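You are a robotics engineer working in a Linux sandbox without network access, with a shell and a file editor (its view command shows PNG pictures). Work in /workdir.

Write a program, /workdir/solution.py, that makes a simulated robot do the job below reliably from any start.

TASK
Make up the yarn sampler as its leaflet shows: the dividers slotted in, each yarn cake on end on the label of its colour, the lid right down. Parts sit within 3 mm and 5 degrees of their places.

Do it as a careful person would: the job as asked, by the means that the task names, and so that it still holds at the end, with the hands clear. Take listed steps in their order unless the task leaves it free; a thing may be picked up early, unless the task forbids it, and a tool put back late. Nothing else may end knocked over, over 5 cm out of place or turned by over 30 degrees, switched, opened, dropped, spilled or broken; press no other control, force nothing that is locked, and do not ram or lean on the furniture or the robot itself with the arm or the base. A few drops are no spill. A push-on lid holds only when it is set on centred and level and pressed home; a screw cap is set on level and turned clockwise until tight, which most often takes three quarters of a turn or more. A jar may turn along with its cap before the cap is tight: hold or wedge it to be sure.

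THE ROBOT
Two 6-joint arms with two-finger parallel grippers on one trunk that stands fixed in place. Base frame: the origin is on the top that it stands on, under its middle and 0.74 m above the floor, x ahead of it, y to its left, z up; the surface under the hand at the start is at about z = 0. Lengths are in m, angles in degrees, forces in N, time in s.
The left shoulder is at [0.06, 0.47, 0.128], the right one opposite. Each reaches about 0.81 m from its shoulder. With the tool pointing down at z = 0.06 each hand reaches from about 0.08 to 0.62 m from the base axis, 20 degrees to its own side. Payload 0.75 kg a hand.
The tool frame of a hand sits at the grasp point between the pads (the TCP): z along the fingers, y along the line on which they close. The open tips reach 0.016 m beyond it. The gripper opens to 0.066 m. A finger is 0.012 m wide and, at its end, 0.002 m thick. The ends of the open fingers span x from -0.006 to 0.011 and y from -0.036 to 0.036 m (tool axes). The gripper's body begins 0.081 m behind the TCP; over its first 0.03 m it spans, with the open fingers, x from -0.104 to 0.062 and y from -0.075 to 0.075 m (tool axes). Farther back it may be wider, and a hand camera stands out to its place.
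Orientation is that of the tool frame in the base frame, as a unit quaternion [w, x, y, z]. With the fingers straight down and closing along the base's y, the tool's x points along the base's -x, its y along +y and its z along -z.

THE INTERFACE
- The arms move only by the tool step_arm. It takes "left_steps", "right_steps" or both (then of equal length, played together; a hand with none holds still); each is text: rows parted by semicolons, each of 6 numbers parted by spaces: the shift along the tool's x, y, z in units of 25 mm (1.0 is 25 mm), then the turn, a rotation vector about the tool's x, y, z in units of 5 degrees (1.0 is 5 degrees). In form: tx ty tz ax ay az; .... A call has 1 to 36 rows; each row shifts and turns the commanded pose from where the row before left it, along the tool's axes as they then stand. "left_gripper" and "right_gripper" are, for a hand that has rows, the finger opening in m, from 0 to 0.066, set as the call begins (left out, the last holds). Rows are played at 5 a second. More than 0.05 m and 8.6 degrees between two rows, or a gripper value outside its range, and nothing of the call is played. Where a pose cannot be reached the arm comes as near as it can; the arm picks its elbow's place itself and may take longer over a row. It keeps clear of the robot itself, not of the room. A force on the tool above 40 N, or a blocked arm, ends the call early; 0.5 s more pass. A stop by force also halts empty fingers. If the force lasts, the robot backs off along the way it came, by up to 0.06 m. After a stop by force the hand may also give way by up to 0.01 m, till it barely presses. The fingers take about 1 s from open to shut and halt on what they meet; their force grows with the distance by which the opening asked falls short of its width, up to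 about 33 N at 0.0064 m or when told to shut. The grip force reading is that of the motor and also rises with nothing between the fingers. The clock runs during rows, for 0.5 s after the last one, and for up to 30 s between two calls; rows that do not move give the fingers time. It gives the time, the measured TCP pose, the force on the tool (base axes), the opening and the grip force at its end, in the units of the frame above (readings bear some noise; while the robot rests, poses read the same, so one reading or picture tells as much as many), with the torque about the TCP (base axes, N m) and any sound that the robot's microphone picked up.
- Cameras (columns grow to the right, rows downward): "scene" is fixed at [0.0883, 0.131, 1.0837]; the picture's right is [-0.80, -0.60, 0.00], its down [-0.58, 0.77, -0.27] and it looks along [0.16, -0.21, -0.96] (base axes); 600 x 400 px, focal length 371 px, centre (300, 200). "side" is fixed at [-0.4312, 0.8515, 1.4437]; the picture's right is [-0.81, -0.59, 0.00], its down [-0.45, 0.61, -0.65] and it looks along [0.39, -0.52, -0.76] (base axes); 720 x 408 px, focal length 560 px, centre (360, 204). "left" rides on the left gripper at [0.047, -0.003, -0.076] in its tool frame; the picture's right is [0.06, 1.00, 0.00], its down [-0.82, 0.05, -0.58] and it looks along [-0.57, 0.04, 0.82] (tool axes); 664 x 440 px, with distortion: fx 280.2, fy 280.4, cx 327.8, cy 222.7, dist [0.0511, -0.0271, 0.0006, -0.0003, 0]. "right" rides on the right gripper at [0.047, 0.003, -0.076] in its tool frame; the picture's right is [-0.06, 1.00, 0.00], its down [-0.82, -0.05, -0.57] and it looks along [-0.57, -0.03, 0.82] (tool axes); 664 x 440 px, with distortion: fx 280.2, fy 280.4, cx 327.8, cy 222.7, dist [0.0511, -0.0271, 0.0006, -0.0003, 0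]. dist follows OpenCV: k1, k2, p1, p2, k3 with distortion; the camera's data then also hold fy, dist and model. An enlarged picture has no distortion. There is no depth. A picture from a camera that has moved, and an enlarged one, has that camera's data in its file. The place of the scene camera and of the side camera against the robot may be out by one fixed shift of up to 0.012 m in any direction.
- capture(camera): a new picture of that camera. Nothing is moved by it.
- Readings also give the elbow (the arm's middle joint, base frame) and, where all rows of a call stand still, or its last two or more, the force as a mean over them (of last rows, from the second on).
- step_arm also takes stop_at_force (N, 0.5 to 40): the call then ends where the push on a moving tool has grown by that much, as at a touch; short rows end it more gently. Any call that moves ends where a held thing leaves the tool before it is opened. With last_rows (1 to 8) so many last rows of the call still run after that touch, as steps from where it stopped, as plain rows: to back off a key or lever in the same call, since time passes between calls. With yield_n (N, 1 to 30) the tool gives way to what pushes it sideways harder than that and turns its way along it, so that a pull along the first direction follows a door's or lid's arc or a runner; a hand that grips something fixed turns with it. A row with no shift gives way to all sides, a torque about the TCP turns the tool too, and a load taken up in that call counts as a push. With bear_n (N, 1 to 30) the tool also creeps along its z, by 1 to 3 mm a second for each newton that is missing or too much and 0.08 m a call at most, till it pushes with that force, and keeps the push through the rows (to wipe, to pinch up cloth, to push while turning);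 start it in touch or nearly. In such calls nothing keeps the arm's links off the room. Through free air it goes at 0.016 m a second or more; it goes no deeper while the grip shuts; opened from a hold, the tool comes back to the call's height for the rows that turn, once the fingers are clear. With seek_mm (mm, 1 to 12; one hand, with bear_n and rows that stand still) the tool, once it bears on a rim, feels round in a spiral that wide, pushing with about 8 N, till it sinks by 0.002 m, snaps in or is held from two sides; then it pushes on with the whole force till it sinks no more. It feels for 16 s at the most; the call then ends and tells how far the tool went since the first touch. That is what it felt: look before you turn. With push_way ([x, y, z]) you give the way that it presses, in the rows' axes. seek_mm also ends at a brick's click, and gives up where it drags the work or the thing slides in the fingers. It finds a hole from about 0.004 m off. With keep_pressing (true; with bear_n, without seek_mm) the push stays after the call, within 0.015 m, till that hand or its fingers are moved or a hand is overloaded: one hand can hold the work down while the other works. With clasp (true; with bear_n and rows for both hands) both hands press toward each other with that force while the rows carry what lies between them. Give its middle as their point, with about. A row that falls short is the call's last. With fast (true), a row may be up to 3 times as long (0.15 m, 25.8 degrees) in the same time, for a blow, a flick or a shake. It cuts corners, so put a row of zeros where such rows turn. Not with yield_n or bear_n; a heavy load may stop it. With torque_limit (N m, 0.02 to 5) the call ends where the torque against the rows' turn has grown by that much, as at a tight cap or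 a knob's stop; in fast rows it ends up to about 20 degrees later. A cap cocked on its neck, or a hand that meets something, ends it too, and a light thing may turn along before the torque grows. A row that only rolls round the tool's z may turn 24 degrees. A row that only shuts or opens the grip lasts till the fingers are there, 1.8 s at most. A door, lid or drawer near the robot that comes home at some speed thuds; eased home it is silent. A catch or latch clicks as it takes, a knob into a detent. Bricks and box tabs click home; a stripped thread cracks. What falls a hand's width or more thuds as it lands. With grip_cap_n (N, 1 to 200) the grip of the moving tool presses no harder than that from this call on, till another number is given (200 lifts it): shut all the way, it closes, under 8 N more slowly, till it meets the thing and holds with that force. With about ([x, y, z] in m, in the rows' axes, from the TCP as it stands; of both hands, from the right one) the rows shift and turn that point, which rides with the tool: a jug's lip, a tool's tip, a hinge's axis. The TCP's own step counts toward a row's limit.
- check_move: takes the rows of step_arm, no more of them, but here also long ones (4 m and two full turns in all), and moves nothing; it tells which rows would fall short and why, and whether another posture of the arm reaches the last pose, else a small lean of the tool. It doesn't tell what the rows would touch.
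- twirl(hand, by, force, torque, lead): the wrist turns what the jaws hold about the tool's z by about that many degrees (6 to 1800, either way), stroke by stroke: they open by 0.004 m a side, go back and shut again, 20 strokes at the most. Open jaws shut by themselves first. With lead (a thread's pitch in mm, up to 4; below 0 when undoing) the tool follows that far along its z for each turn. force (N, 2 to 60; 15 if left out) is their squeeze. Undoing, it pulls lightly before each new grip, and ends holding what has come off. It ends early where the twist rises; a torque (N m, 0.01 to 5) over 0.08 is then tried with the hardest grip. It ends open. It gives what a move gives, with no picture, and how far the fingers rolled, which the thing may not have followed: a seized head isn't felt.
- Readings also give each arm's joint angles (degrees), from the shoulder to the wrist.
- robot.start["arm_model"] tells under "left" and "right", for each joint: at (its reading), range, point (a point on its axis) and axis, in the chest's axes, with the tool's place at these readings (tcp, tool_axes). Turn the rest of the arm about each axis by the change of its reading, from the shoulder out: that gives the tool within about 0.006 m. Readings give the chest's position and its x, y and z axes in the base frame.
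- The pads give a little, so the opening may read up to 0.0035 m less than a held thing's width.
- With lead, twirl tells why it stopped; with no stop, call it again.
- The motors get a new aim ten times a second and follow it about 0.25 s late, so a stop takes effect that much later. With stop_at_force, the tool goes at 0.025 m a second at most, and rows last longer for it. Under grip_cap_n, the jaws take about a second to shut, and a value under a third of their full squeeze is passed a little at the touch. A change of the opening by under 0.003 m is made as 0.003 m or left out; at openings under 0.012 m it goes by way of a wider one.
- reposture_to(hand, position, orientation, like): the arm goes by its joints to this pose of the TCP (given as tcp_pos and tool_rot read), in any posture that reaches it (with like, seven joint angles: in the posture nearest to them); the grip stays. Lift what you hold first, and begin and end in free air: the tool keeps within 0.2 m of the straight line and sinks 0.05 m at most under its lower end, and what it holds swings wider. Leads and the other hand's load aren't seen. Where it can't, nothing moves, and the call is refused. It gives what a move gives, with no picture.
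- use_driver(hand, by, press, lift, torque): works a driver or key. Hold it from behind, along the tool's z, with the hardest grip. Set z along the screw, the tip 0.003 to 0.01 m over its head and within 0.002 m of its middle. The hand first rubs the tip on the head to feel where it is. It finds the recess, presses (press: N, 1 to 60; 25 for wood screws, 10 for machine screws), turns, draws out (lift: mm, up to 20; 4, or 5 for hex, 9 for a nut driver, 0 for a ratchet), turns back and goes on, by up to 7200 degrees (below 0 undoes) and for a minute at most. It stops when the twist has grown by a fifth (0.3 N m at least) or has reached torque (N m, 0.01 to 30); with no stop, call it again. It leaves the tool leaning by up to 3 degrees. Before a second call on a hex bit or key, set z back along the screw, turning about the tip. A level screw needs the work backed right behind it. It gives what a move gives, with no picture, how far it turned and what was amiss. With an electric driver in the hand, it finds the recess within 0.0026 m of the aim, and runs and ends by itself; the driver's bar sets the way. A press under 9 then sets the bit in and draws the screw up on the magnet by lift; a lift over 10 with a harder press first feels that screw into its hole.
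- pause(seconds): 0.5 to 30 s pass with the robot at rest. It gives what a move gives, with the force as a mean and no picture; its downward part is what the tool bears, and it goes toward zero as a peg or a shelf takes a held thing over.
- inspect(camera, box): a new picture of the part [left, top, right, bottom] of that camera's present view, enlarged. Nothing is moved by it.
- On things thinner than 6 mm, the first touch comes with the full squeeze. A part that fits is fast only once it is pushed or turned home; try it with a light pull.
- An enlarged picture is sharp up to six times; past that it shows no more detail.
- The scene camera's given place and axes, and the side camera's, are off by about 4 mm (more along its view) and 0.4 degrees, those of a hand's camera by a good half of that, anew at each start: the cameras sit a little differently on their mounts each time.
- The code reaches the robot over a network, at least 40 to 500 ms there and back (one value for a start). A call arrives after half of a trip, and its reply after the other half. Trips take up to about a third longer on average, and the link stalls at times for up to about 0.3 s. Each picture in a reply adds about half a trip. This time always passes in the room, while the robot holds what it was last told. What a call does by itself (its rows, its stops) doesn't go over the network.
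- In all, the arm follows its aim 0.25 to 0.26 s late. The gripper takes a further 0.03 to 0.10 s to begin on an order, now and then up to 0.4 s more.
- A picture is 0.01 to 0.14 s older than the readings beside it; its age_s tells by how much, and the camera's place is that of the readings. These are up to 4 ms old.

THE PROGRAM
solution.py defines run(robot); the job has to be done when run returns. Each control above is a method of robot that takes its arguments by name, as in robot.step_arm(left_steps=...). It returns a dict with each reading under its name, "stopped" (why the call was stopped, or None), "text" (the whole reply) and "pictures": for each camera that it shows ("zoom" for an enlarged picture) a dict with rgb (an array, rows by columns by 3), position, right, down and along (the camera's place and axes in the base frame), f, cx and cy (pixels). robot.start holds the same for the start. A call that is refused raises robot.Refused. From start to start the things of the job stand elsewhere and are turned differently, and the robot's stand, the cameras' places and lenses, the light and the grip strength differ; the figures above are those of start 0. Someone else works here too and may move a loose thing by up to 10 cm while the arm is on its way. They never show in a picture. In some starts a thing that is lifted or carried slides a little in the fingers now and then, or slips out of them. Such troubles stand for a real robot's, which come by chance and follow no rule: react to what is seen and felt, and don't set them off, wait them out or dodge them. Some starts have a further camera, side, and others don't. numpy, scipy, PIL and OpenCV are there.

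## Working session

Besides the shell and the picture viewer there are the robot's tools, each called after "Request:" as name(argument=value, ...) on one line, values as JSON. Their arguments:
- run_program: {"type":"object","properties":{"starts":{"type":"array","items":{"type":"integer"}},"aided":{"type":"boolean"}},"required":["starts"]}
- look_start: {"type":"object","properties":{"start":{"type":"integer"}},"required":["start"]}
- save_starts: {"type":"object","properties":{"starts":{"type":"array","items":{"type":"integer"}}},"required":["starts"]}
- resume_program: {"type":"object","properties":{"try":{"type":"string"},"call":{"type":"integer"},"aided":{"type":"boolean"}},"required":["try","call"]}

Start 0 reads:
time_s: 0.0
left_tcp_pos: [0.2874, 0.0025, 0.221]
left_tool_rot: [-0.006, 0.004, 1.0, 0.01]
left_contact_force: [-0.8, 2.0, -1.7]
left_moment: [-0.04, -0.06, -0.01]
left_gripper_width: 0.066
left_gripper_force: 0.0
left_joint angles: [64.0, 42.5, 0.0, 25.7, 0.1, 113.3, 63.5]
left_elbow: [0.1679, 0.248, 0.309]
right_tcp_pos: [0.3761, -0.4459, 0.2899]
right_tool_rot: [-0.009, 0.0, 1.0, -0.001]
right_contact_force: [0.7, 0.6, 1.1]
right_moment: [0.02, 0.02, 0.04]
right_gripper_width: 0.066
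right_gripper_force: 0.1
right_joint angles: [4.4, -6.4, 0.0, 85.5, 0.0, 102.0, 4.3]
right_elbow: [0.0859, -0.4681, 0.433]
chest position: [0.0001, -0.0002, 0.1281]
chest axes: [[1.0, 0.0004, 0.0], [-0.0004, 1.0, 0.0], [0.0, 0.0, 1.0]]
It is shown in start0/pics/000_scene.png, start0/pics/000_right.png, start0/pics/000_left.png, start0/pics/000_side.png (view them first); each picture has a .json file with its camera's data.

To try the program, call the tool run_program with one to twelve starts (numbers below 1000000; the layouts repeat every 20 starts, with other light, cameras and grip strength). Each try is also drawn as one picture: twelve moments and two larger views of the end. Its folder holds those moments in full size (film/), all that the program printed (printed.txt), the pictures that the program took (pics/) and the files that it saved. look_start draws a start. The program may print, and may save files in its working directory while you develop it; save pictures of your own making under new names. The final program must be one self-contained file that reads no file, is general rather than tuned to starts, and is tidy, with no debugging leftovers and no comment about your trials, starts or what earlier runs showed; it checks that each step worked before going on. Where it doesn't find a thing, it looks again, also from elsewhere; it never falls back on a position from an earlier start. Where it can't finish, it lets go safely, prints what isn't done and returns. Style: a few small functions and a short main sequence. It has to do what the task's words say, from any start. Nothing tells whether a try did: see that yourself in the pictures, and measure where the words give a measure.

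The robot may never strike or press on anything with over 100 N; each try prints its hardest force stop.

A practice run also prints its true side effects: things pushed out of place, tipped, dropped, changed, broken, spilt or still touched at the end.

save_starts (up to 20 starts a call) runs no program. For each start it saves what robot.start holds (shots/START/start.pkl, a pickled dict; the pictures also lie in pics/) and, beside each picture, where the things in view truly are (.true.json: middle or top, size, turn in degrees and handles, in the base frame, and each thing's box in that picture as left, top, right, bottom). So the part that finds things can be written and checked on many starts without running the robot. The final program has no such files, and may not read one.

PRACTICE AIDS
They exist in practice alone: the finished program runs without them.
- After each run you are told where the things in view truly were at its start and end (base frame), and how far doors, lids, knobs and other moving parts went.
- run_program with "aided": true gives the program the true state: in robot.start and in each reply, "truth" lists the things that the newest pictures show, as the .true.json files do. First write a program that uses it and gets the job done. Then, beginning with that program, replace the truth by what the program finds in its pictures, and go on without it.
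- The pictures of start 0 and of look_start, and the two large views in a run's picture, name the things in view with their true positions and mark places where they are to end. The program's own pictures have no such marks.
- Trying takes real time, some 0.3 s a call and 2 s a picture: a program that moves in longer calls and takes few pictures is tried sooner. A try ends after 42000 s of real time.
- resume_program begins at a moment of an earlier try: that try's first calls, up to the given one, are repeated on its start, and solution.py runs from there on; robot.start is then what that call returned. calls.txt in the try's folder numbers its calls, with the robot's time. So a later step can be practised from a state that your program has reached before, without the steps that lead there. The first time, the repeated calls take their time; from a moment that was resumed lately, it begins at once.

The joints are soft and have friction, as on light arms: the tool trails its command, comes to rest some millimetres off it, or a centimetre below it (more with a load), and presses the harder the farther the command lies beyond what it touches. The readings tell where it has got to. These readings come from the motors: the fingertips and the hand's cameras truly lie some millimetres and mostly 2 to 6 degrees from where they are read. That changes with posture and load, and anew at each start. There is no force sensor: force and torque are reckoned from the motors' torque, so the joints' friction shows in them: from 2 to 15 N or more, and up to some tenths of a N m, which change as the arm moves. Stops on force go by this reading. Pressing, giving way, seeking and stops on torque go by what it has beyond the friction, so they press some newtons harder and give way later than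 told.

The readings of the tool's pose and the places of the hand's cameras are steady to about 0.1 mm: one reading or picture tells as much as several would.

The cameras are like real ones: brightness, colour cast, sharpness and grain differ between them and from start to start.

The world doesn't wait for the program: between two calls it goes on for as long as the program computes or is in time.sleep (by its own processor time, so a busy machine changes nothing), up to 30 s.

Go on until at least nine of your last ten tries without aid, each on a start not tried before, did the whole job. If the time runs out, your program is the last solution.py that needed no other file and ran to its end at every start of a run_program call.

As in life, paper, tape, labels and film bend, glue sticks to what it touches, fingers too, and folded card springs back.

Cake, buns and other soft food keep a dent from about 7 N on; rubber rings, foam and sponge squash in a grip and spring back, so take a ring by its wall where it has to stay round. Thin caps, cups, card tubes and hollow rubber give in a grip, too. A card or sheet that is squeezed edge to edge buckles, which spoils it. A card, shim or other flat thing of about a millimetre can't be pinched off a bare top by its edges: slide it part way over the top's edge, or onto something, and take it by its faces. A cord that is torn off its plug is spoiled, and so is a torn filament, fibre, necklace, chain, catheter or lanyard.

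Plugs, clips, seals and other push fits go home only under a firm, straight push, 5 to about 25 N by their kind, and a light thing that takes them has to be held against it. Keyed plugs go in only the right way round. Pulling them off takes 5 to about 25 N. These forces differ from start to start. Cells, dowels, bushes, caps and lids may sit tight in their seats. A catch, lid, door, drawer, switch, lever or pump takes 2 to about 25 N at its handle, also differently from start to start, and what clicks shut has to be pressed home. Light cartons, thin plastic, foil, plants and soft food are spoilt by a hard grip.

```bash
cd /workdir; ls -laR . | head -50; cat start0/pics/*.json; nproc; free -g; python3 -V
```

```text
.:
total 16
drwxr-xr-x  4 agent agent 4096 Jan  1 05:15 .
drwxr-xr-x 22 root  root  4096 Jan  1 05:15 ..
drwxr-xr-x  2 agent agent 4096 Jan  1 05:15 pics
drwxr-xr-x  3 agent agent 4096 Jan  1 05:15 start0

./pics:
total 8
drwxr-xr-x 2 agent agent 4096 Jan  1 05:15 .
drwxr-xr-x 4 agent agent 4096 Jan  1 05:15 ..

./start0:
total 12
drwxr-xr-x 3 agent agent 4096 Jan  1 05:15 .
drwxr-xr-x 4 agent agent 4096 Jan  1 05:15 ..
drwxr-xr-x 2 agent agent 4096 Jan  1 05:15 pics

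./start0/pics:
total 1600
drwxr-xr-x 2 agent agent   4096 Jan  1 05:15 .
drwxr-xr-x 3 agent agent   4096 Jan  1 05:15 ..
-rw-r--r-- 1 agent agent    276 Jan  1  1970 000_left.json
-rw-r--r-- 1 agent agent 409779 Jan  1  1970 000_left.png
-rw-r--r-- 1 agent agent    279 Jan  1  1970 000_right.json
-rw-r--r-- 1 agent agent 332168 Jan  1  1970 000_right.png
-rw-r--r-- 1 agent agent    195 Jan  1  1970 000_scene.json
-rw-r--r-- 1 agent agent 396235 Jan  1  1970 000_scene.png
-rw-r--r-- 1 agent agent    198 Jan  1  1970 000_side.json
-rw-r--r-- 1 agent agent 465975 Jan  1  1970 000_side.png
{"position": [0.2406, -0.0023, 0.2981], "right": [-0.0505, 0.9984, 0.0231], "down": [0.8239, 0.0286, 0.566], "along": [0.5644, 0.0476, -0.8241], "f": 280.2, "cx": 327.8, "cy": 222.7, "fy": 280.4, "dist": [0.0511, -0.0271, 0.0006, -0.0003, 0], "model": "radial", "age_s": 0.04}{"position": [0.3304, -0.443, 0.3666], "right": [0.0604, 0.9982, -0.0025], "down": [0.8271, -0.0486, 0.5599], "along": [0.5588, -0.0359, -0.8285], "f": 280.2, "cx": 327.8, "cy": 222.7, "fy": 280.4, "dist": [0.0511, -0.0271, 0.0006, -0.0003, 0], "model": "radial", "age_s": 0.043}{"position": [0.0883, 0.131, 1.0837], "right": [-0.7987, -0.6018, 0.0], "down": [-0.5801, 0.77, -0.2658], "along": [0.1599, -0.2123, -0.964], "f": 370.6, "cx": 300.0, "cy": 200.0, "age_s": 0.069}{"position": [-0.4312, 0.8515, 1.4437], "right": [-0.805, -0.5932, 0.0], "down": [-0.4505, 0.6113, -0.6506], "along": [0.386, -0.5238, -0.7594], "f": 560.5, "cx": 360.0, "cy": 204.0, "age_s": 0.083}2
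               total        used        free      shared  buff/cache   available
Mem:               3           0           3           0           0           3
Swap:              0           0           0
Python 3.13.15
```

View /workdir/start0/pics/000_scene.png

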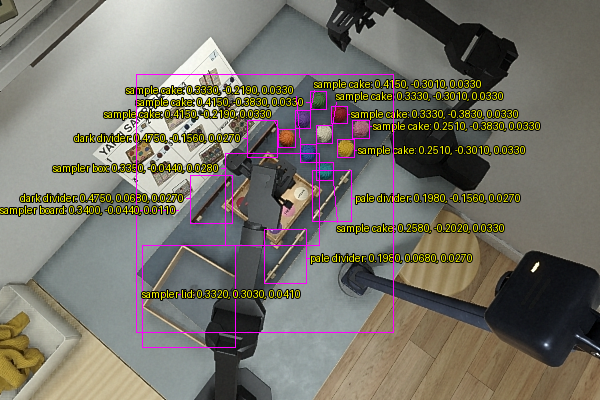

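View /workdir/start0/pics/000_right.png

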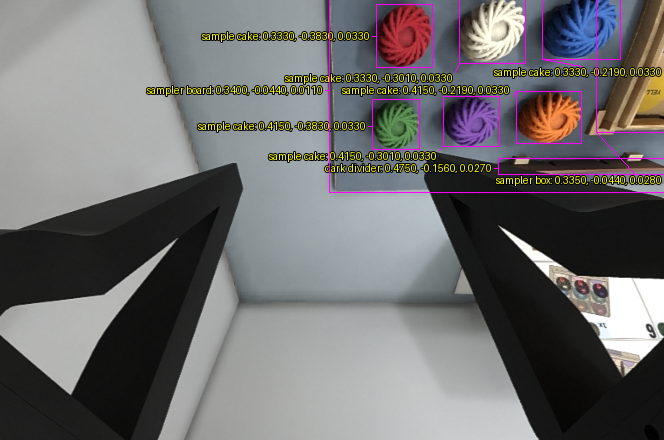

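View /workdir/start0/pics/000_left.png

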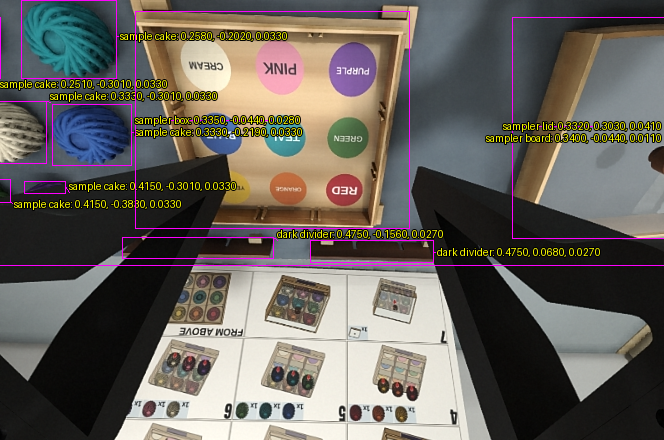

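View /workdir/start0/pics/000_side.png

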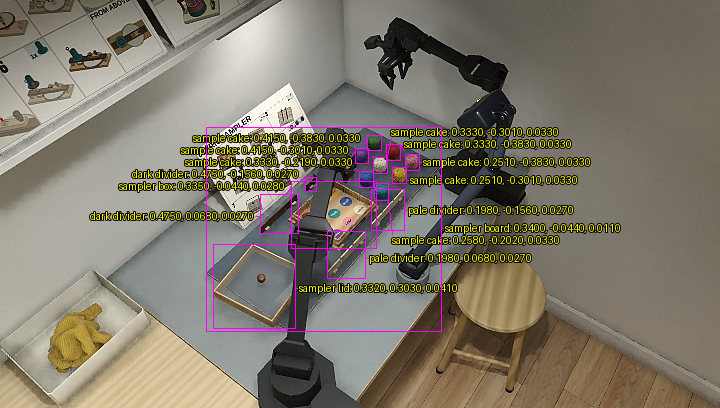

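Request:
save_starts(starts=[0,1,2,3,4,5,6,7,8,9,10,11,12,13,14,15,16,17,18,19])

```text
shots/0: start.pkl, pics/000_scene.true.json, pics/000_right.true.json, pics/000_left.true.json, pics/000_side.true.json
shots/1: start.pkl, pics/000_scene.true.json, pics/000_right.true.json, pics/000_left.true.json, pics/000_side.true.json
shots/2: start.pkl, pics/000_scene.true.json, pics/000_right.true.json, pics/000_left.true.json, pics/000_side.true.json
shots/3: start.pkl, pics/000_scene.true.json, pics/000_right.true.json, pics/000_left.true.json, pics/000_side.true.json
shots/4: start.pkl, pics/000_scene.true.json, pics/000_right.true.json, pics/000_left.true.json, pics/000_side.true.json
shots/5: start.pkl, pics/000_scene.true.json, pics/000_right.true.json, pics/000_left.true.json, pics/000_side.true.json
shots/6: start.pkl, pics/000_scene.true.json, pics/000_right.true.json, pics/000_left.true.json, pics/000_side.true.json
shots/7: start.pkl, pics/000_scene.true.json, pics/000_right.true.json, pics/000_left.true.json, pics/000_side.true.json
shots/8: start.pkl, pics/000_scene.true.json, pics/000_right.true.json, pics/000_left.true.json, pics/000_side.true.json
shots/9: start.pkl, pics/000_scene.true.json, pics/000_right.true.json, pics/000_left.true.json, pics/000_side.true.json
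shots/10: start.pkl, pics/000_scene.true.json, pics/000_right.true.json, pics/000_left.true.json, pics/000_side.true.json
shots/11: start.pkl, pics/000_scene.true.json, pics/000_right.true.json, pics/000_left.true.json, pics/000_side.true.json
shots/12: start.pkl, pics/000_scene.true.json, pics/000_right.true.json, pics/000_left.true.json, pics/000_side.true.json
shots/13: start.pkl, pics/000_scene.true.json, pics/000_right.true.json, pics/000_left.true.json, pics/000_side.true.json
shots/14: start.pkl, pics/000_scene.true.json, pics/000_right.true.json, pics/000_left.true.json, pics/000_side.true.json
shots/15: start.pkl, pics/000_scene.true.json, pics/000_right.true.json, pics/000_left.true.json, pics/000_side.true.json
shots/16: start.pkl, pics/000_scene.true.json, pics/000_right.true.json, pics/000_left.true.json, pics/000_side.true.json
shots/17: start.pkl, pics/000_scene.true.json, pics/000_right.true.json, pics/000_left.true.json, pics/000_side.true.json
shots/18: start.pkl, pics/000_scene.true.json, pics/000_right.true.json, pics/000_left.true.json, pics/000_side.true.json
shots/19: start.pkl, pics/000_scene.true.json, pics/000_right.true.json, pics/000_left.true.json, pics/000_side.true.json
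```

```bash
cd /workdir; ls shots/0 shots/0/pics shots/1/pics; cat shots/0/pics/000_scene.true.json; echo; python3 -c "
import pickle
s=pickle.load(open('shots/0/start.pkl','rb'))
for k,v in s.items():
    if k!='pictures': print(k, repr(v)[:3000])
for k,v in s['pictures'].items(): print(k,{a:(b if a!='rgb' else b.shape) for a,b in v.items()})
"
```

```text
shots/0:
pics
start.pkl

shots/0/pics:
000_left.json
000_left.png
000_left.true.json
000_right.json
000_right.png
000_right.true.json
000_scene.json
000_scene.png
000_scene.true.json
000_side.json
000_side.png
000_side.true.json

shots/1/pics:
000_left.json
000_left.png
000_left.true.json
000_right.json
000_right.png
000_right.true.json
000_scene.json
000_scene.png
000_scene.true.json
000_side.json
000_side.png
000_side.true.json
{"time_s": 0.0, "things": [{"name": "pale divider", "centre": [0.198, 0.068, 0.027], "size": [0.187, 0.004, 0.032], "yaw": -90.0, "tilt": 0, "foot_top_z": [0.011, 0.043], "box": [264, 229, 306, 283]}, {"name": "dark divider", "centre": [0.475, 0.068, 0.027], "size": [0.175, 0.004, 0.032], "yaw": -90.0, "tilt": 0, "foot_top_z": [0.011, 0.043], "box": [190, 175, 232, 223]}, {"name": "pale divider", "centre": [0.198, -0.156, 0.027], "size": [0.187, 0.004, 0.032], "yaw": -90.0, "tilt": 0, "foot_top_z": [0.011, 0.043], "box": [312, 170, 351, 221]}, {"name": "dark divider", "centre": [0.475, -0.156, 0.027], "size": [0.175, 0.004, 0.032], "yaw": -90.0, "tilt": 0, "foot_top_z": [0.011, 0.043], "box": [247, 120, 277, 157]}, {"name": "sample cake", "centre": [0.333, -0.383, 0.033], "size": [0.05, 0.05, 0.044], "yaw": -90.0, "tilt": 0, "foot_top_z": [0.011, 0.055], "box": [331, 106, 347, 123]}, {"name": "sample cake", "centre": [0.415, -0.219, 0.033], "size": [0.05, 0.05, 0.044], "yaw": -50.0, "tilt":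 0, "foot_top_z": [0.011, 0.055], "box": [278, 129, 295, 147]}, {"name": "sample cake", "centre": [0.251, -0.301, 0.033], "size": [0.05, 0.05, 0.044], "yaw": -10.0, "tilt": 0, "foot_top_z": [0.011, 0.055], "box": [337, 139, 354, 157]}, {"name": "sample cake", "centre": [0.415, -0.383, 0.033], "size": [0.05, 0.05, 0.044], "yaw": 30.0, "tilt": 0, "foot_top_z": [0.011, 0.055], "box": [310, 91, 326, 109]}, {"name": "sample cake", "centre": [0.258, -0.202, 0.033], "size": [0.05, 0.05, 0.044], "yaw": 85.0, "tilt": 0, "foot_top_z": [0.011, 0.055], "box": [316, 162, 333, 180]}, {"name": "sample cake", "centre": [0.333, -0.219, 0.033], "size": [0.05, 0.05, 0.044], "yaw": 110.0, "tilt": 0, "foot_top_z": [0.011, 0.055], "box": [300, 144, 316, 162]}, {"name": "sample cake", "centre": [0.415, -0.301, 0.033], "size": [0.05, 0.05, 0.044], "yaw": 150.0, "tilt": 0, "foot_top_z": [0.011, 0.055], "box": [295, 110, 310, 128]}, {"name": "sample cake", "centre": [0.251, -0.383, 0.033], "size": [0.05, 0.05, 0.044], "yaw": -170.0, "tilt": 0, "foot_top_z": [0.011, 0.055], "box": [352, 120, 369, 138]}, {"name": "sample cake", "centre": [0.333, -0.301, 0.033], "size": [0.05, 0.05, 0.044], "yaw": -130.0, "tilt": 0, "foot_top_z": [0.011, 0.055], "box": [316, 125, 332, 143]}, {"name": "sampler lid", "centre": [0.332, 0.303, 0.041], "size": [0.205, 0.193, 0.059], "yaw": -173.0, "tilt": 0, "foot_top_z": [0.011, 0.07], "box": [142, 245, 235, 347]}, {"name": "sampler box", "centre": [0.335, -0.044, 0.028], "size": [0.205, 0.193, 0.034], "yaw": -90.0, "tilt": 0, "foot_top_z": [0.011, 0.045], "box": [225, 153, 319, 245]}, {"name": "sampler board", "centre": [0.34, -0.044, 0.011], "size": [0.82, 0.34, 0.021], "yaw": -90.0, "tilt": 0, "foot_top_z": [0.0, 0.021], "box": [136, 74, 393, 332]}]}
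stopped None
text 'time_s: 0.0\nleft_tcp_pos: [0.2874, 0.0025, 0.221]\nleft_tool_rot: [-0.006, 0.004, 1.0, 0.01]\nleft_contact_force: [-0.8, 2.0, -1.7]\nleft_moment: [-0.04, -0.06, -0.01]\nleft_gripper_width: 0.066\nleft_gripper_force: 0.0\nleft_joint angles: [64.0, 42.5, 0.0, 25.7, 0.1, 113.3, 63.5]\nleft_elbow: [0.1679, 0.248, 0.309]\nright_tcp_pos: [0.3761, -0.4459, 0.2899]\nright_tool_rot: [-0.009, 0.0, 1.0, -0.001]\nright_contact_force: [0.7, 0.6, 1.1]\nright_moment: [0.02, 0.02, 0.04]\nright_gripper_width: 0.066\nright_gripper_force: 0.1\nright_joint angles: [4.4, -6.4, 0.0, 85.5, 0.0, 102.0, 4.3]\nright_elbow: [0.0859, -0.4681, 0.433]\nchest position: [0.0001, -0.0002, 0.1281]\nchest axes: [[1.0, 0.0004, 0.0], [-0.0004, 1.0, 0.0], [0.0, 0.0, 1.0]]'
time_s 0.0
left_tcp_pos [0.2874, 0.0025, 0.221]
left_tool_rot [-0.006, 0.004, 1.0, 0.01]
left_contact_force [-0.8, 2.0, -1.7]
left_moment [-0.04, -0.06, -0.01]
left_gripper_width 0.066
left_gripper_force 0.0
left_joint angles [64.0, 42.5, 0.0, 25.7, 0.1, 113.3, 63.5]
left_elbow [0.1679, 0.248, 0.309]
right_tcp_pos [0.3761, -0.4459, 0.2899]
right_tool_rot [-0.009, 0.0, 1.0, -0.001]
right_contact_force [0.7, 0.6, 1.1]
right_moment [0.02, 0.02, 0.04]
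right_gripper_width 0.066
right_gripper_force 0.1
right_joint angles [4.4, -6.4, 0.0, 85.5, 0.0, 102.0, 4.3]
right_elbow [0.0859, -0.4681, 0.433]
chest position [0.0001, -0.0002, 0.1281]
chest axes [[1.0, 0.0004, 0.0], [-0.0004, 1.0, 0.0], [0.0, 0.0, 1.0]]
arm_model {'left': {'at': [64.05, 42.48, 0.0, 25.66, 0.08, 113.28, 63.52], 'range': [[-175.0, 175.0], [-104.0, 70.0], [0.0, 0.0], [2.0, 178.0], [-175.0, 175.0], [-105.0, 126.0], [-175.0, 175.0]], 'point': [[0.06, 0.47, -0.048], [0.06, 0.47, 0.0], [0.06, 0.47, 0.0], [0.1679, 0.2484, 0.1811], [0.2491, 0.0814, 0.2556], [0.2897, -0.002, 0.2928], [0.2885, 0.0003, 0.1881]], 'axis': [[0.0, 0.0, -1.0], [0.8992, 0.4376, 0.0], [0.0, 0.0, 0.0], [0.8992, 0.4376, 0.0], [-0.4062, 0.8345, -0.3723], [0.8994, 0.4371, -0.0014], [0.0121, -0.0218, 0.9997]], 'slides': [False, False, False, False, False, False, False], 'tcp': [0.2874, 0.0023, 0.0931], 'tool_axes': [[-0.9999, 0.0089, 0.0115], [0.0092, 0.9997, 0.0217], [-0.0113, 0.0218, -0.9997]]}, 'right': {'at': [4.35, -6.38, 0.0, 85.47, -0.04, 101.97, 4.33], 'range': [[-175.0, 175.0], [-104.0, 70.0], [0.0, 0.0], [2.0, 178.0], [-175.0, 175.0], [-105.0, 126.0], [-175.0, 175.0]], 'point': [[0.06, -0.47, -0.048], [0.06, -0.47, 0.0], [0.06, -0.47, 0.0], [0.0858, -0.468, 0.3048], [0.2816, -0.4531, 0.3426], [0.3795, -0.4457, 0.3616], [0.3776, -0.4459, 0.2568]], 'axis': [[0.0, 0.0, 1.0], [-0.0759, 0.9971, 0.0], [0.0, 0.0, 0.0], [-0.0759, 0.9971, 0.0], [0.9791, 0.0745, 0.1892], [-0.0757, 0.9971, -0.0007], [-0.0185, -0.0021, -0.9998]], 'slides': [False, False, False, False, False, False, False], 'tcp': [0.3759, -0.4461, 0.1618], 'tool_axes': [[-0.9998, 0.0006, 0.0177], [0.0006, 1.0, -0.0021], [-0.0177, -0.0021, -0.9998]]}}
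scene {'position': array([0.0883, 0.131 , 1.0837]), 'right': array([-0.7987, -0.6018,  0.    ]), 'down': array([-0.5801,  0.77  , -0.2658]), 'along': array([ 0.1599, -0.2123, -0.964 ]), 'f': 370.6, 'cx': 300.0, 'cy': 200.0, 'age_s': 0.069, 'rgb': (400, 600, 3)}
right {'position': array([ 0.3304, -0.443 ,  0.3666]), 'right': array([ 0.0604,  0.9982, -0.0025]), 'down': array([ 0.8271, -0.0486,  0.5599]), 'along': array([ 0.5588, -0.0359, -0.8285]), 'f': 280.2, 'cx': 327.8, 'cy': 222.7, 'fy': 280.4, 'dist': array([ 0.0511, -0.0271,  0.0006, -0.0003,  0.    ]), 'model': 'radial', 'age_s': 0.043, 'rgb': (440, 664, 3)}
left {'position': array([ 0.2406, -0.0023,  0.2981]), 'right': array([-0.0505,  0.9984,  0.0231]), 'down': array([0.8239, 0.0286, 0.566 ]), 'along': array([ 0.5644,  0.0476, -0.8241]), 'f': 280.2, 'cx': 327.8, 'cy': 222.7, 'fy': 280.4, 'dist': array([ 0.0511, -0.0271,  0.0006, -0.0003,  0.    ]), 'model': 'radial', 'age_s': 0.04, 'rgb': (440, 664, 3)}
side {'position': array([-0.4312,  0.8515,  1.4437]), 'right': array([-0.805 , -0.5932,  0.    ]), 'down': array([-0.4505,  0.6113, -0.6506]), 'along': array([ 0.386 , -0.5238, -0.7594]), 'f': 560.5, 'cx': 360.0, 'cy': 204.0, 'age_s': 0.083, 'rgb': (408, 720, 3)}
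```

```bash
cd /workdir; python3 -c "
import json,pickle,glob
for s in range(20):
    st=pickle.load(open(f'shots/{s}/start.pkl','rb'))
    print('==',s, list(st['pictures']), st['left_tcp_pos'], st['right_tcp_pos'], st['chest position'], st['pictures']['scene']['position'], st['pictures']['scene']['f'])
    seen={}
    for f in glob.glob(f'shots/{s}/pics/*.true.json'):
        for t in json.load(open(f))['things']:
            seen[(t['name'],tuple(t['centre']))]=t
    for k in sorted(seen):
        t=seen[k]
        print('   ',t['name'],t['centre'],t['size'],t['yaw'],t['tilt'],{a:b for a,b in t.items() if a not in ('name','centre','size','yaw','tilt','box','foot_top_z')})
" > layouts.txt; grep -v cake layouts.txt
```

```text
== 0 ['scene', 'right', 'left', 'side'] [0.2874, 0.0025, 0.221] [0.3761, -0.4459, 0.2899] [0.0001, -0.0002, 0.1281] [0.0883 0.131  1.0837] 370.6
    dark divider [0.475, -0.156, 0.027] [0.175, 0.004, 0.032] -90.0 0 {}
    dark divider [0.475, 0.068, 0.027] [0.175, 0.004, 0.032] -90.0 0 {}
    pale divider [0.198, -0.156, 0.027] [0.187, 0.004, 0.032] -90.0 0 {}
    pale divider [0.198, 0.068, 0.027] [0.187, 0.004, 0.032] -90.0 0 {}
    sampler board [0.34, -0.044, 0.011] [0.82, 0.34, 0.021] -90.0 0 {}
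    sampler box [0.335, -0.044, 0.028] [0.205, 0.193, 0.034] -90.0 0 {}
    sampler lid [0.332, 0.303, 0.041] [0.205, 0.193, 0.059] -173.0 0 {}
== 1 ['scene', 'right', 'left', 'side'] [0.2884, -0.0006, 0.2248] [0.29, -0.3024, 0.3016] [-0.0001, 0.0001, 0.1279] [0.01   0.0662 1.0639] 473.0
    dark divider [0.475, -0.156, 0.027] [0.175, 0.004, 0.032] -90.0 0 {}
    dark divider [0.475, 0.068, 0.027] [0.175, 0.004, 0.032] -90.0 0 {}
    pale divider [0.198, -0.156, 0.027] [0.187, 0.004, 0.032] -90.0 0 {}
    pale divider [0.198, 0.068, 0.027] [0.187, 0.004, 0.032] -90.0 0 {}
    sampler board [0.34, -0.044, 0.011] [0.82, 0.34, 0.021] -90.0 0 {}
    sampler box [0.335, -0.044, 0.028] [0.205, 0.193, 0.034] -90.0 0 {}
    sampler lid [0.335, 0.25, 0.041] [0.205, 0.193, 0.059] -172.0 0 {}
== 2 ['scene', 'right', 'left', 'side'] [0.3959, 0.4686, 0.2672] [0.295, -0.352, 0.2725] [0.0, -0.0001, 0.128] [-0.0955  0.1577  1.0764] 491.3
    dark divider [0.475, -0.156, 0.027] [0.175, 0.004, 0.032] -90.0 0 {}
    dark divider [0.475, 0.068, 0.027] [0.175, 0.004, 0.032] -90.0 0 {}
    pale divider [0.198, -0.156, 0.027] [0.187, 0.004, 0.032] -90.0 0 {}
    pale divider [0.198, 0.068, 0.027] [0.187, 0.004, 0.032] -90.0 0 {}
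    sampler board [0.34, -0.044, 0.011] [0.82, 0.34, 0.021] -90.0 0 {}
    sampler box [0.335, -0.044, 0.028] [0.205, 0.193, 0.034] -90.0 0 {}
    sampler lid [0.306, 0.305, 0.041] [0.205, 0.193, 0.059] -156.0 0 {}
== 3 ['scene', 'right', 'left', 'side'] [0.2876, 0.0006, 0.2209] [0.259, -0.3295, 0.3477] [-0.0, -0.0002, 0.1281] [-0.0643  0.002   1.0718] 488.1
    dark divider [0.475, -0.156, 0.027] [0.175, 0.004, 0.032] -90.0 0 {}
    dark divider [0.475, 0.068, 0.027] [0.175, 0.004, 0.032] -90.0 0 {}
    pale divider [0.198, -0.156, 0.027] [0.187, 0.004, 0.032] -90.0 0 {}
    pale divider [0.198, 0.068, 0.027] [0.187, 0.004, 0.032] -90.0 0 {}
    sampler board [0.34, -0.044, 0.011] [0.82, 0.34, 0.021] -90.0 0 {}
    sampler box [0.335, -0.044, 0.028] [0.205, 0.193, 0.034] -90.0 0 {}
    sampler lid [0.281, 0.294, 0.041] [0.205, 0.193, 0.059] -15.0 0 {}
== 4 ['scene', 'right', 'left', 'side'] [0.3953, 0.4694, 0.2564] [0.3552, -0.4164, 0.2646] [0.0, 0.0001, 0.128] [-0.0434 -0.0915  1.0964] 479.9
    dark divider [0.475, -0.156, 0.027] [0.175, 0.004, 0.032] -90.0 0 {}
    dark divider [0.475, 0.068, 0.027] [0.175, 0.004, 0.032] -90.0 0 {}
    finishing basket [0.625, 0.725, 0.04] [0.3, 0.23, 0.08] -90.0 0 {}
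    pale divider [0.198, -0.156, 0.027] [0.187, 0.004, 0.032] -90.0 0 {}
    pale divider [0.198, 0.068, 0.027] [0.187, 0.004, 0.032] -90.0 0 {}
    sampler lid [0.335, 0.221, 0.041] [0.205, 0.193, 0.059] -90.0 0 {}Traceback (most recent call last):
  File "<string>", line 12, in <module>
    print('   ',t['name'],t['centre'],t['size'],t['yaw'],t['tilt'],{a:b for a,b in t.items() if a not in ('name','centre','size','yaw','tilt','box','foot_top_z')})
                                      ~^^^^^^^^
KeyError: 'size'
```

```bash
cd /workdir; mkdir -p v; python3 -c "
from PIL import Image
import pickle
for part in range(2):
  M=Image.new('RGB',(1800,1600))
  for i,s in enumerate(range(part*10,part*10+10)):
    st=pickle.load(open(f'shots/{s}/start.pkl','rb'))
    M.paste(Image.fromarray(st['pictures']['scene']['rgb']),((i%3)*600,(i//3)*400))
  M.save(f'v/scenes{part}.png')
"
```

```text
(no output)
```

```bash
cd /workdir; python3 -c "
import json,pickle,glob
for s in range(20):
    st=pickle.load(open(f'shots/{s}/start.pkl','rb'))
    print('==',s, list(st['pictures']), st['left_tcp_pos'], st['right_tcp_pos'], st['chest position'], st['pictures']['scene']['position'], st['pictures']['scene']['f'])
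    seen={}
    for f in glob.glob(f'shots/{s}/pics/*.true.json'):
        for t in json.load(open(f))['things']:
            seen[(t['name'],tuple(t.get('centre',t.get('top',[]))))]=t
    for k in sorted(seen):
        t=seen[k]
        print('   ',t['name'],t.get('centre'),t.get('size'),t.get('yaw'),t.get('tilt'),{a:b for a,b in t.items() if a not in ('name','centre','size','yaw','tilt','box','foot_top_z')})
" > layouts.txt; grep -v cake layouts.txt | awk '/== 4/{p=1} p'
```

```text
== 4 ['scene', 'right', 'left', 'side'] [0.3953, 0.4694, 0.2564] [0.3552, -0.4164, 0.2646] [0.0, 0.0001, 0.128] [-0.0434 -0.0915  1.0964] 479.9
    dark divider [0.475, -0.156, 0.027] [0.175, 0.004, 0.032] -90.0 0 {}
    dark divider [0.475, 0.068, 0.027] [0.175, 0.004, 0.032] -90.0 0 {}
    finishing basket [0.625, 0.725, 0.04] [0.3, 0.23, 0.08] -90.0 0 {}
    pale divider [0.198, -0.156, 0.027] [0.187, 0.004, 0.032] -90.0 0 {}
    pale divider [0.198, 0.068, 0.027] [0.187, 0.004, 0.032] -90.0 0 {}
    sampler lid [0.335, 0.221, 0.041] [0.205, 0.193, 0.059] -90.0 0 {}
    yellow baby jumper [0.622, 0.741, 0.029] None None None {'corners': [[0.533, 0.699, 0.009], [0.692, 0.631, 0.009], [0.716, 0.722, 0.01], [0.594, 0.821, 0.006]], 'top_z': 0.094, 'own_corners': [[0.581, 0.812, 0.006], [0.688, 0.63, 0.009], [0.673, 0.77, 0.008], [0.665, 0.769, 0.005]], 'lies_open': 0.21, 'neck': [0.659, 0.798, 0.019]}
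== 5 ['scene', 'right', 'left', 'side'] [0.2874, 0.0038, 0.221] [0.3294, -0.4336, 0.3487] [-0.0, -0.0001, 0.128] [ 0.0719 -0.2104  1.0719] 448.5
    dark divider [0.475, -0.156, 0.027] [0.175, 0.004, 0.032] -90.0 0 {}
    dark divider [0.475, 0.068, 0.027] [0.175, 0.004, 0.032] -90.0 0 {}
    pale divider [0.198, -0.156, 0.027] [0.187, 0.004, 0.032] -90.0 0 {}
    pale divider [0.198, 0.068, 0.027] [0.187, 0.004, 0.032] -90.0 0 {}
    sampler board [0.34, -0.044, 0.011] [0.82, 0.34, 0.021] -90.0 0 {}
    sampler box [0.335, -0.044, 0.028] [0.205, 0.193, 0.034] -90.0 0 {}
    sampler lid [0.341, 0.272, 0.041] [0.205, 0.193, 0.059] 76.0 0 {}
== 6 ['scene', 'right', 'left', 'side'] [0.2878, 0.0051, 0.2207] [0.3168, -0.3789, 0.2533] [0.0001, -0.0001, 0.128] [-0.0403 -0.1961  1.0504] 492.4
    dark divider [0.475, -0.156, 0.027] [0.175, 0.004, 0.032] -90.0 0 {}
    dark divider [0.475, 0.068, 0.027] [0.175, 0.004, 0.032] -90.0 0 {}
    pale divider [0.198, -0.156, 0.027] [0.187, 0.004, 0.032] -90.0 0 {}
    pale divider [0.198, 0.068, 0.027] [0.187, 0.004, 0.032] -90.0 0 {}
    sampler board [0.34, -0.044, 0.011] [0.82, 0.34, 0.021] -90.0 0 {}
    sampler box [0.335, -0.044, 0.028] [0.205, 0.193, 0.034] -90.0 0 {}
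    sampler lid [0.386, 0.274, 0.041] [0.205, 0.193, 0.059] 92.0 0 {}
== 7 ['scene', 'right', 'left', 'side'] [0.3958, 0.472, 0.2625] [0.3451, -0.4853, 0.2695] [0.0002, 0.0, 0.1279] [-0.0339  0.2483  1.0641] 481.2
    dark divider [0.475, -0.156, 0.027] [0.175, 0.004, 0.032] -90.0 0 {}
    dark divider [0.475, 0.068, 0.027] [0.175, 0.004, 0.032] -90.0 0 {}
    finishing basket [0.625, 0.725, 0.04] [0.3, 0.23, 0.08] -90.0 0 {}
    pale divider [0.198, -0.156, 0.027] [0.187, 0.004, 0.032] -90.0 0 {}
    pale divider [0.198, 0.068, 0.027] [0.187, 0.004, 0.032] -90.0 0 {}
    sampler lid [0.351, 0.294, 0.041] [0.205, 0.193, 0.059] 96.0 0 {}
    yellow baby jumper [0.622, 0.741, 0.029] None None None {'corners': [[0.533, 0.7, 0.009], [0.691, 0.631, 0.009], [0.716, 0.722, 0.01], [0.594, 0.821, 0.006]], 'top_z': 0.094, 'own_corners': [[0.58, 0.812, 0.006], [0.688, 0.631, 0.009], [0.673, 0.771, 0.008], [0.665, 0.769, 0.005]], 'lies_open': 0.21, 'neck': [0.659, 0.798, 0.019]}
== 8 ['scene', 'right', 'left', 'side'] [0.2877, -0.0038, 0.2204] [0.3153, -0.4314, 0.2986] [0.0, -0.0001, 0.128] [ 0.0673 -0.1252  1.0584] 445.6
    dark divider [0.475, -0.156, 0.027] [0.175, 0.004, 0.032] -90.0 0 {}
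    dark divider [0.475, 0.068, 0.027] [0.175, 0.004, 0.032] -90.0 0 {}
    pale divider [0.198, -0.156, 0.027] [0.187, 0.004, 0.032] -90.0 0 {}
    pale divider [0.198, 0.068, 0.027] [0.187, 0.004, 0.032] -90.0 0 {}
    sampler board [0.34, -0.044, 0.011] [0.82, 0.34, 0.021] -90.0 0 {}
    sampler box [0.335, -0.044, 0.028] [0.205, 0.193, 0.034] -90.0 0 {}
    sampler lid [0.335, 0.221, 0.041] [0.205, 0.193, 0.059] -90.0 0 {}
== 9 ['scene', 'right', 'left', 'side'] [0.2878, 0.0083, 0.2209] [0.3008, -0.2914, 0.3112] [-0.0001, -0.0001, 0.1279] [-0.0302  0.0946  1.058 ] 490.5
    dark divider [0.475, -0.156, 0.027] [0.175, 0.004, 0.032] -90.0 0 {}
    dark divider [0.475, 0.068, 0.027] [0.175, 0.004, 0.032] -90.0 0 {}
    pale divider [0.198, -0.156, 0.027] [0.187, 0.004, 0.032] -90.0 0 {}
    pale divider [0.198, 0.068, 0.027] [0.187, 0.004, 0.032] -90.0 0 {}
    sampler board [0.34, -0.044, 0.011] [0.82, 0.34, 0.021] -90.0 0 {}
    sampler box [0.335, -0.044, 0.028] [0.205, 0.193, 0.034] -90.0 0 {}
    sampler lid [0.337, 0.253, 0.041] [0.205, 0.193, 0.059] -83.0 0 {}
== 10 ['scene', 'right', 'left', 'side'] [0.3944, 0.4687, 0.202] [0.2642, -0.3755, 0.3356] [0.0, -0.0, 0.128] [-0.0408  0.0933  1.1061] 508.7
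    dark divider [0.475, -0.156, 0.027] [0.175, 0.004, 0.032] -90.0 0 {}
    dark divider [0.475, 0.068, 0.027] [0.175, 0.004, 0.032] -90.0 0 {}
    finishing basket [0.625, 0.725, 0.04] [0.3, 0.23, 0.08] -90.0 0 {}
    pale divider [0.198, -0.156, 0.027] [0.187, 0.004, 0.032] -90.0 0 {}
    pale divider [0.198, 0.068, 0.027] [0.187, 0.004, 0.032] -90.0 0 {}
    sampler lid [0.355, 0.209, 0.041] [0.205, 0.193, 0.059] 89.0 0 {}
    yellow baby jumper [0.622, 0.741, 0.029] None None None {'corners': [[0.533, 0.7, 0.009], [0.691, 0.631, 0.009], [0.716, 0.722, 0.01], [0.594, 0.821, 0.006]], 'top_z': 0.094, 'own_corners': [[0.58, 0.812, 0.006], [0.688, 0.631, 0.009], [0.673, 0.771, 0.008], [0.665, 0.769, 0.005]], 'lies_open': 0.21, 'neck': [0.659, 0.798, 0.019]}
== 11 ['scene', 'right', 'left', 'side'] [0.3947, 0.471, 0.202] [0.2938, -0.2985, 0.3224] [-0.0, 0.0001, 0.1282] [-0.0457 -0.1458  1.0888] 464.8
    dark divider [0.475, -0.156, 0.027] [0.175, 0.004, 0.032] -90.0 0 {}
    dark divider [0.475, 0.068, 0.027] [0.175, 0.004, 0.032] -90.0 0 {}
    finishing basket [0.625, 0.725, 0.04] [0.3, 0.23, 0.08] -90.0 0 {}
    pale divider [0.198, -0.156, 0.027] [0.187, 0.004, 0.032] -90.0 0 {}
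    pale divider [0.198, 0.068, 0.027] [0.187, 0.004, 0.032] -90.0 0 {}
    sampler lid [0.36, 0.318, 0.041] [0.205, 0.193, 0.059] 42.0 0 {}
    yellow baby jumper [0.622, 0.741, 0.029] None None None {'corners': [[0.533, 0.699, 0.009], [0.692, 0.631, 0.009], [0.716, 0.722, 0.01], [0.594, 0.821, 0.006]], 'top_z': 0.094, 'own_corners': [[0.581, 0.812, 0.006], [0.688, 0.63, 0.009], [0.673, 0.77, 0.008], [0.665, 0.769, 0.005]], 'lies_open': 0.21, 'neck': [0.659, 0.798, 0.019]}
== 12 ['scene', 'right', 'left', 'side'] [0.3959, 0.4697, 0.2881] [0.331, -0.4357, 0.2947] [-0.0, -0.0, 0.128] [-0.103  0.122  1.442] 549.5
    dark divider [0.475, -0.156, 0.027] [0.175, 0.004, 0.032] -90.0 0 {}
    dark divider [0.475, 0.068, 0.027] [0.175, 0.004, 0.032] -90.0 0 {}
    finishing basket [0.625, 0.725, 0.04] [0.3, 0.23, 0.08] -90.0 0 {}
    pale divider [0.198, -0.156, 0.027] [0.187, 0.004, 0.032] -90.0 0 {}
    pale divider [0.198, 0.068, 0.027] [0.187, 0.004, 0.032] -90.0 0 {}
    sampler lid [0.333, 0.32, 0.041] [0.205, 0.193, 0.059] 92.0 0 {}
    yellow baby jumper [0.622, 0.741, 0.029] None None None {'corners': [[0.533, 0.7, 0.009], [0.691, 0.631, 0.009], [0.716, 0.722, 0.01], [0.594, 0.821, 0.006]], 'top_z': 0.094, 'own_corners': [[0.58, 0.812, 0.006], [0.688, 0.631, 0.009], [0.673, 0.771, 0.008], [0.665, 0.769, 0.005]], 'lies_open': 0.21, 'neck': [0.659, 0.798, 0.019]}
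== 13 ['scene', 'right', 'left', 'side'] [0.3954, 0.4685, 0.271] [0.2975, -0.4175, 0.2784] [0.0, -0.0001, 0.128] [ 0.0705 -0.0432  1.1324] 466.5
    dark divider [0.475, -0.156, 0.027] [0.175, 0.004, 0.032] -90.0 0 {}
    dark divider [0.475, 0.068, 0.027] [0.175, 0.004, 0.032] -90.0 0 {}
    finishing basket [0.625, 0.725, 0.04] [0.3, 0.23, 0.08] -90.0 0 {}
    pale divider [0.198, -0.156, 0.027] [0.187, 0.004, 0.032] -90.0 0 {}
    pale divider [0.198, 0.068, 0.027] [0.187, 0.004, 0.032] -90.0 0 {}
    sampler lid [0.335, 0.221, 0.041] [0.205, 0.193, 0.059] -90.0 0 {}
    yellow baby jumper [0.622, 0.741, 0.029] None None None {'corners': [[0.533, 0.7, 0.009], [0.691, 0.631, 0.009], [0.716, 0.722, 0.01], [0.594, 0.821, 0.006]], 'top_z': 0.094, 'own_corners': [[0.58, 0.812, 0.006], [0.688, 0.631, 0.009], [0.673, 0.771, 0.008], [0.665, 0.769, 0.005]], 'lies_open': 0.21, 'neck': [0.659, 0.798, 0.019]}
== 14 ['scene', 'right', 'left', 'side'] [0.3942, 0.4714, 0.2022] [0.2725, -0.3544, 0.3195] [-0.0, 0.0003, 0.128] [ 0.0575 -0.0151  1.1301] 499.1
    dark divider [0.475, -0.156, 0.027] [0.175, 0.004, 0.032] -90.0 0 {}
    dark divider [0.475, 0.068, 0.027] [0.175, 0.004, 0.032] -90.0 0 {}
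    finishing basket [0.625, 0.725, 0.04] [0.3, 0.23, 0.08] -90.0 0 {}
    pale divider [0.198, -0.156, 0.027] [0.187, 0.004, 0.032] -90.0 0 {}
    pale divider [0.198, 0.068, 0.027] [0.187, 0.004, 0.032] -90.0 0 {}
    sampler lid [0.394, 0.297, 0.041] [0.205, 0.193, 0.059] -176.0 0 {}
    yellow baby jumper [0.622, 0.741, 0.029] None None None {'corners': [[0.533, 0.7, 0.009], [0.691, 0.631, 0.009], [0.716, 0.722, 0.01], [0.594, 0.821, 0.006]], 'top_z': 0.094, 'own_corners': [[0.58, 0.812, 0.006], [0.688, 0.631, 0.009], [0.673, 0.771, 0.008], [0.665, 0.769, 0.005]], 'lies_open': 0.21, 'neck': [0.659, 0.798, 0.019]}
== 15 ['scene', 'right', 'left', 'side'] [0.3953, 0.4684, 0.251] [0.3754, -0.3846, 0.2596] [0.0001, -0.0, 0.1279] [ 0.3362 -0.0161  1.1428] 442.2
    dark divider [0.475, -0.156, 0.027] [0.175, 0.004, 0.032] -90.0 0 {}
    dark divider [0.475, 0.068, 0.027] [0.175, 0.004, 0.032] -90.0 0 {}
    finishing basket [0.625, 0.725, 0.04] [0.3, 0.23, 0.08] -90.0 0 {}
    pale divider [0.198, -0.156, 0.027] [0.187, 0.004, 0.032] -90.0 0 {}
    pale divider [0.198, 0.068, 0.027] [0.187, 0.004, 0.032] -90.0 0 {}
    sampler lid [0.335, 0.221, 0.041] [0.205, 0.193, 0.059] -90.0 0 {}
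    yellow baby jumper [0.622, 0.741, 0.029] None None None {'corners': [[0.533, 0.699, 0.009], [0.692, 0.631, 0.009], [0.716, 0.722, 0.01], [0.594, 0.821, 0.006]], 'top_z': 0.094, 'own_corners': [[0.581, 0.812, 0.006], [0.688, 0.63, 0.009], [0.673, 0.77, 0.008], [0.665, 0.769, 0.005]], 'lies_open': 0.21, 'neck': [0.659, 0.798, 0.019]}
== 16 ['scene', 'right', 'left', 'side'] [0.395, 0.4714, 0.2022] [0.316, -0.4038, 0.346] [-0.0, 0.0002, 0.1279] [ 0.0241 -0.0149  1.1244] 457.0
    dark divider [0.475, -0.156, 0.027] [0.175, 0.004, 0.032] -90.0 0 {}
    dark divider [0.475, 0.068, 0.027] [0.175, 0.004, 0.032] -90.0 0 {}
    finishing basket [0.625, 0.725, 0.04] [0.3, 0.23, 0.08] -90.0 0 {}
    pale divider [0.198, -0.156, 0.027] [0.187, 0.004, 0.032] -90.0 0 {}
    pale divider [0.198, 0.068, 0.027] [0.187, 0.004, 0.032] -90.0 0 {}
    sampler lid [0.345, 0.249, 0.041] [0.205, 0.193, 0.059] -85.0 0 {}
    yellow baby jumper [0.622, 0.741, 0.029] None None None {'corners': [[0.533, 0.699, 0.009], [0.692, 0.631, 0.009], [0.716, 0.722, 0.01], [0.594, 0.821, 0.006]], 'top_z': 0.094, 'own_corners': [[0.581, 0.812, 0.006], [0.688, 0.63, 0.009], [0.673, 0.77, 0.008], [0.665, 0.769, 0.005]], 'lies_open': 0.21, 'neck': [0.659, 0.798, 0.019]}
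== 17 ['scene', 'right', 'left', 'side'] [0.3942, 0.4686, 0.2018] [0.3217, -0.3897, 0.3241] [-0.0002, 0.0001, 0.1282] [-0.12   -0.1057  1.071 ] 523.9
    dark divider [0.475, -0.156, 0.027] [0.175, 0.004, 0.032] -90.0 0 {}
    dark divider [0.475, 0.068, 0.027] [0.175, 0.004, 0.032] -90.0 0 {}
    finishing basket [0.625, 0.725, 0.04] [0.3, 0.23, 0.08] -90.0 0 {}
    pale divider [0.198, -0.156, 0.027] [0.187, 0.004, 0.032] -90.0 0 {}
    pale divider [0.198, 0.068, 0.027] [0.187, 0.004, 0.032] -90.0 0 {}
    sampler lid [0.335, 0.221, 0.041] [0.205, 0.193, 0.059] -90.0 0 {}
    yellow baby jumper [0.622, 0.741, 0.029] None None None {'corners': [[0.533, 0.699, 0.009], [0.692, 0.631, 0.009], [0.716, 0.722, 0.01], [0.594, 0.821, 0.006]], 'top_z': 0.094, 'own_corners': [[0.581, 0.812, 0.006], [0.688, 0.63, 0.009], [0.673, 0.77, 0.008], [0.665, 0.769, 0.005]], 'lies_open': 0.21, 'neck': [0.659, 0.798, 0.019]}
== 18 ['scene', 'right', 'left', 'side'] [0.3937, 0.4691, 0.202] [0.3097, -0.3307, 0.3197] [-0.0003, 0.0001, 0.1281] [-0.0127  0.1025  1.1143] 507.5
    dark divider [0.475, -0.156, 0.027] [0.175, 0.004, 0.032] -90.0 0 {}
    dark divider [0.475, 0.068, 0.027] [0.175, 0.004, 0.032] -90.0 0 {}
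    finishing basket [0.625, 0.725, 0.04] [0.3, 0.23, 0.08] -90.0 0 {}
    pale divider [0.198, -0.156, 0.027] [0.187, 0.004, 0.032] -90.0 0 {}
    pale divider [0.198, 0.068, 0.027] [0.187, 0.004, 0.032] -90.0 0 {}
    sampler lid [0.335, 0.221, 0.041] [0.205, 0.193, 0.059] -90.0 0 {}
    yellow baby jumper [0.622, 0.741, 0.029] None None None {'corners': [[0.533, 0.7, 0.009], [0.691, 0.631, 0.009], [0.716, 0.722, 0.01], [0.594, 0.821, 0.006]], 'top_z': 0.094, 'own_corners': [[0.58, 0.812, 0.006], [0.688, 0.631, 0.009], [0.673, 0.771, 0.008], [0.665, 0.769, 0.005]], 'lies_open': 0.21, 'neck': [0.659, 0.798, 0.019]}
== 19 ['scene', 'right', 'left', 'side'] [0.3967, 0.4707, 0.2967] [0.3864, -0.4364, 0.3034] [-0.0001, -0.0003, 0.1281] [-0.0519 -0.0071  1.0962] 460.7
    dark divider [0.475, -0.156, 0.027] [0.175, 0.004, 0.032] -90.0 0 {}
    dark divider [0.475, 0.068, 0.027] [0.175, 0.004, 0.032] -90.0 0 {}
    finishing basket [0.625, 0.725, 0.04] [0.3, 0.23, 0.08] -90.0 0 {}
    pale divider [0.198, -0.156, 0.027] [0.187, 0.004, 0.032] -90.0 0 {}
    pale divider [0.198, 0.068, 0.027] [0.187, 0.004, 0.032] -90.0 0 {}
    sampler lid [0.335, 0.221, 0.041] [0.205, 0.193, 0.059] -90.0 0 {}
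    yellow baby jumper [0.622, 0.741, 0.029] None None None {'corners': [[0.533, 0.7, 0.009], [0.691, 0.631, 0.009], [0.716, 0.722, 0.01], [0.594, 0.821, 0.006]], 'top_z': 0.094, 'own_corners': [[0.58, 0.812, 0.006], [0.688, 0.631, 0.009], [0.673, 0.771, 0.008], [0.665, 0.769, 0.005]], 'lies_open': 0.21, 'neck': [0.659, 0.798, 0.019]}
```

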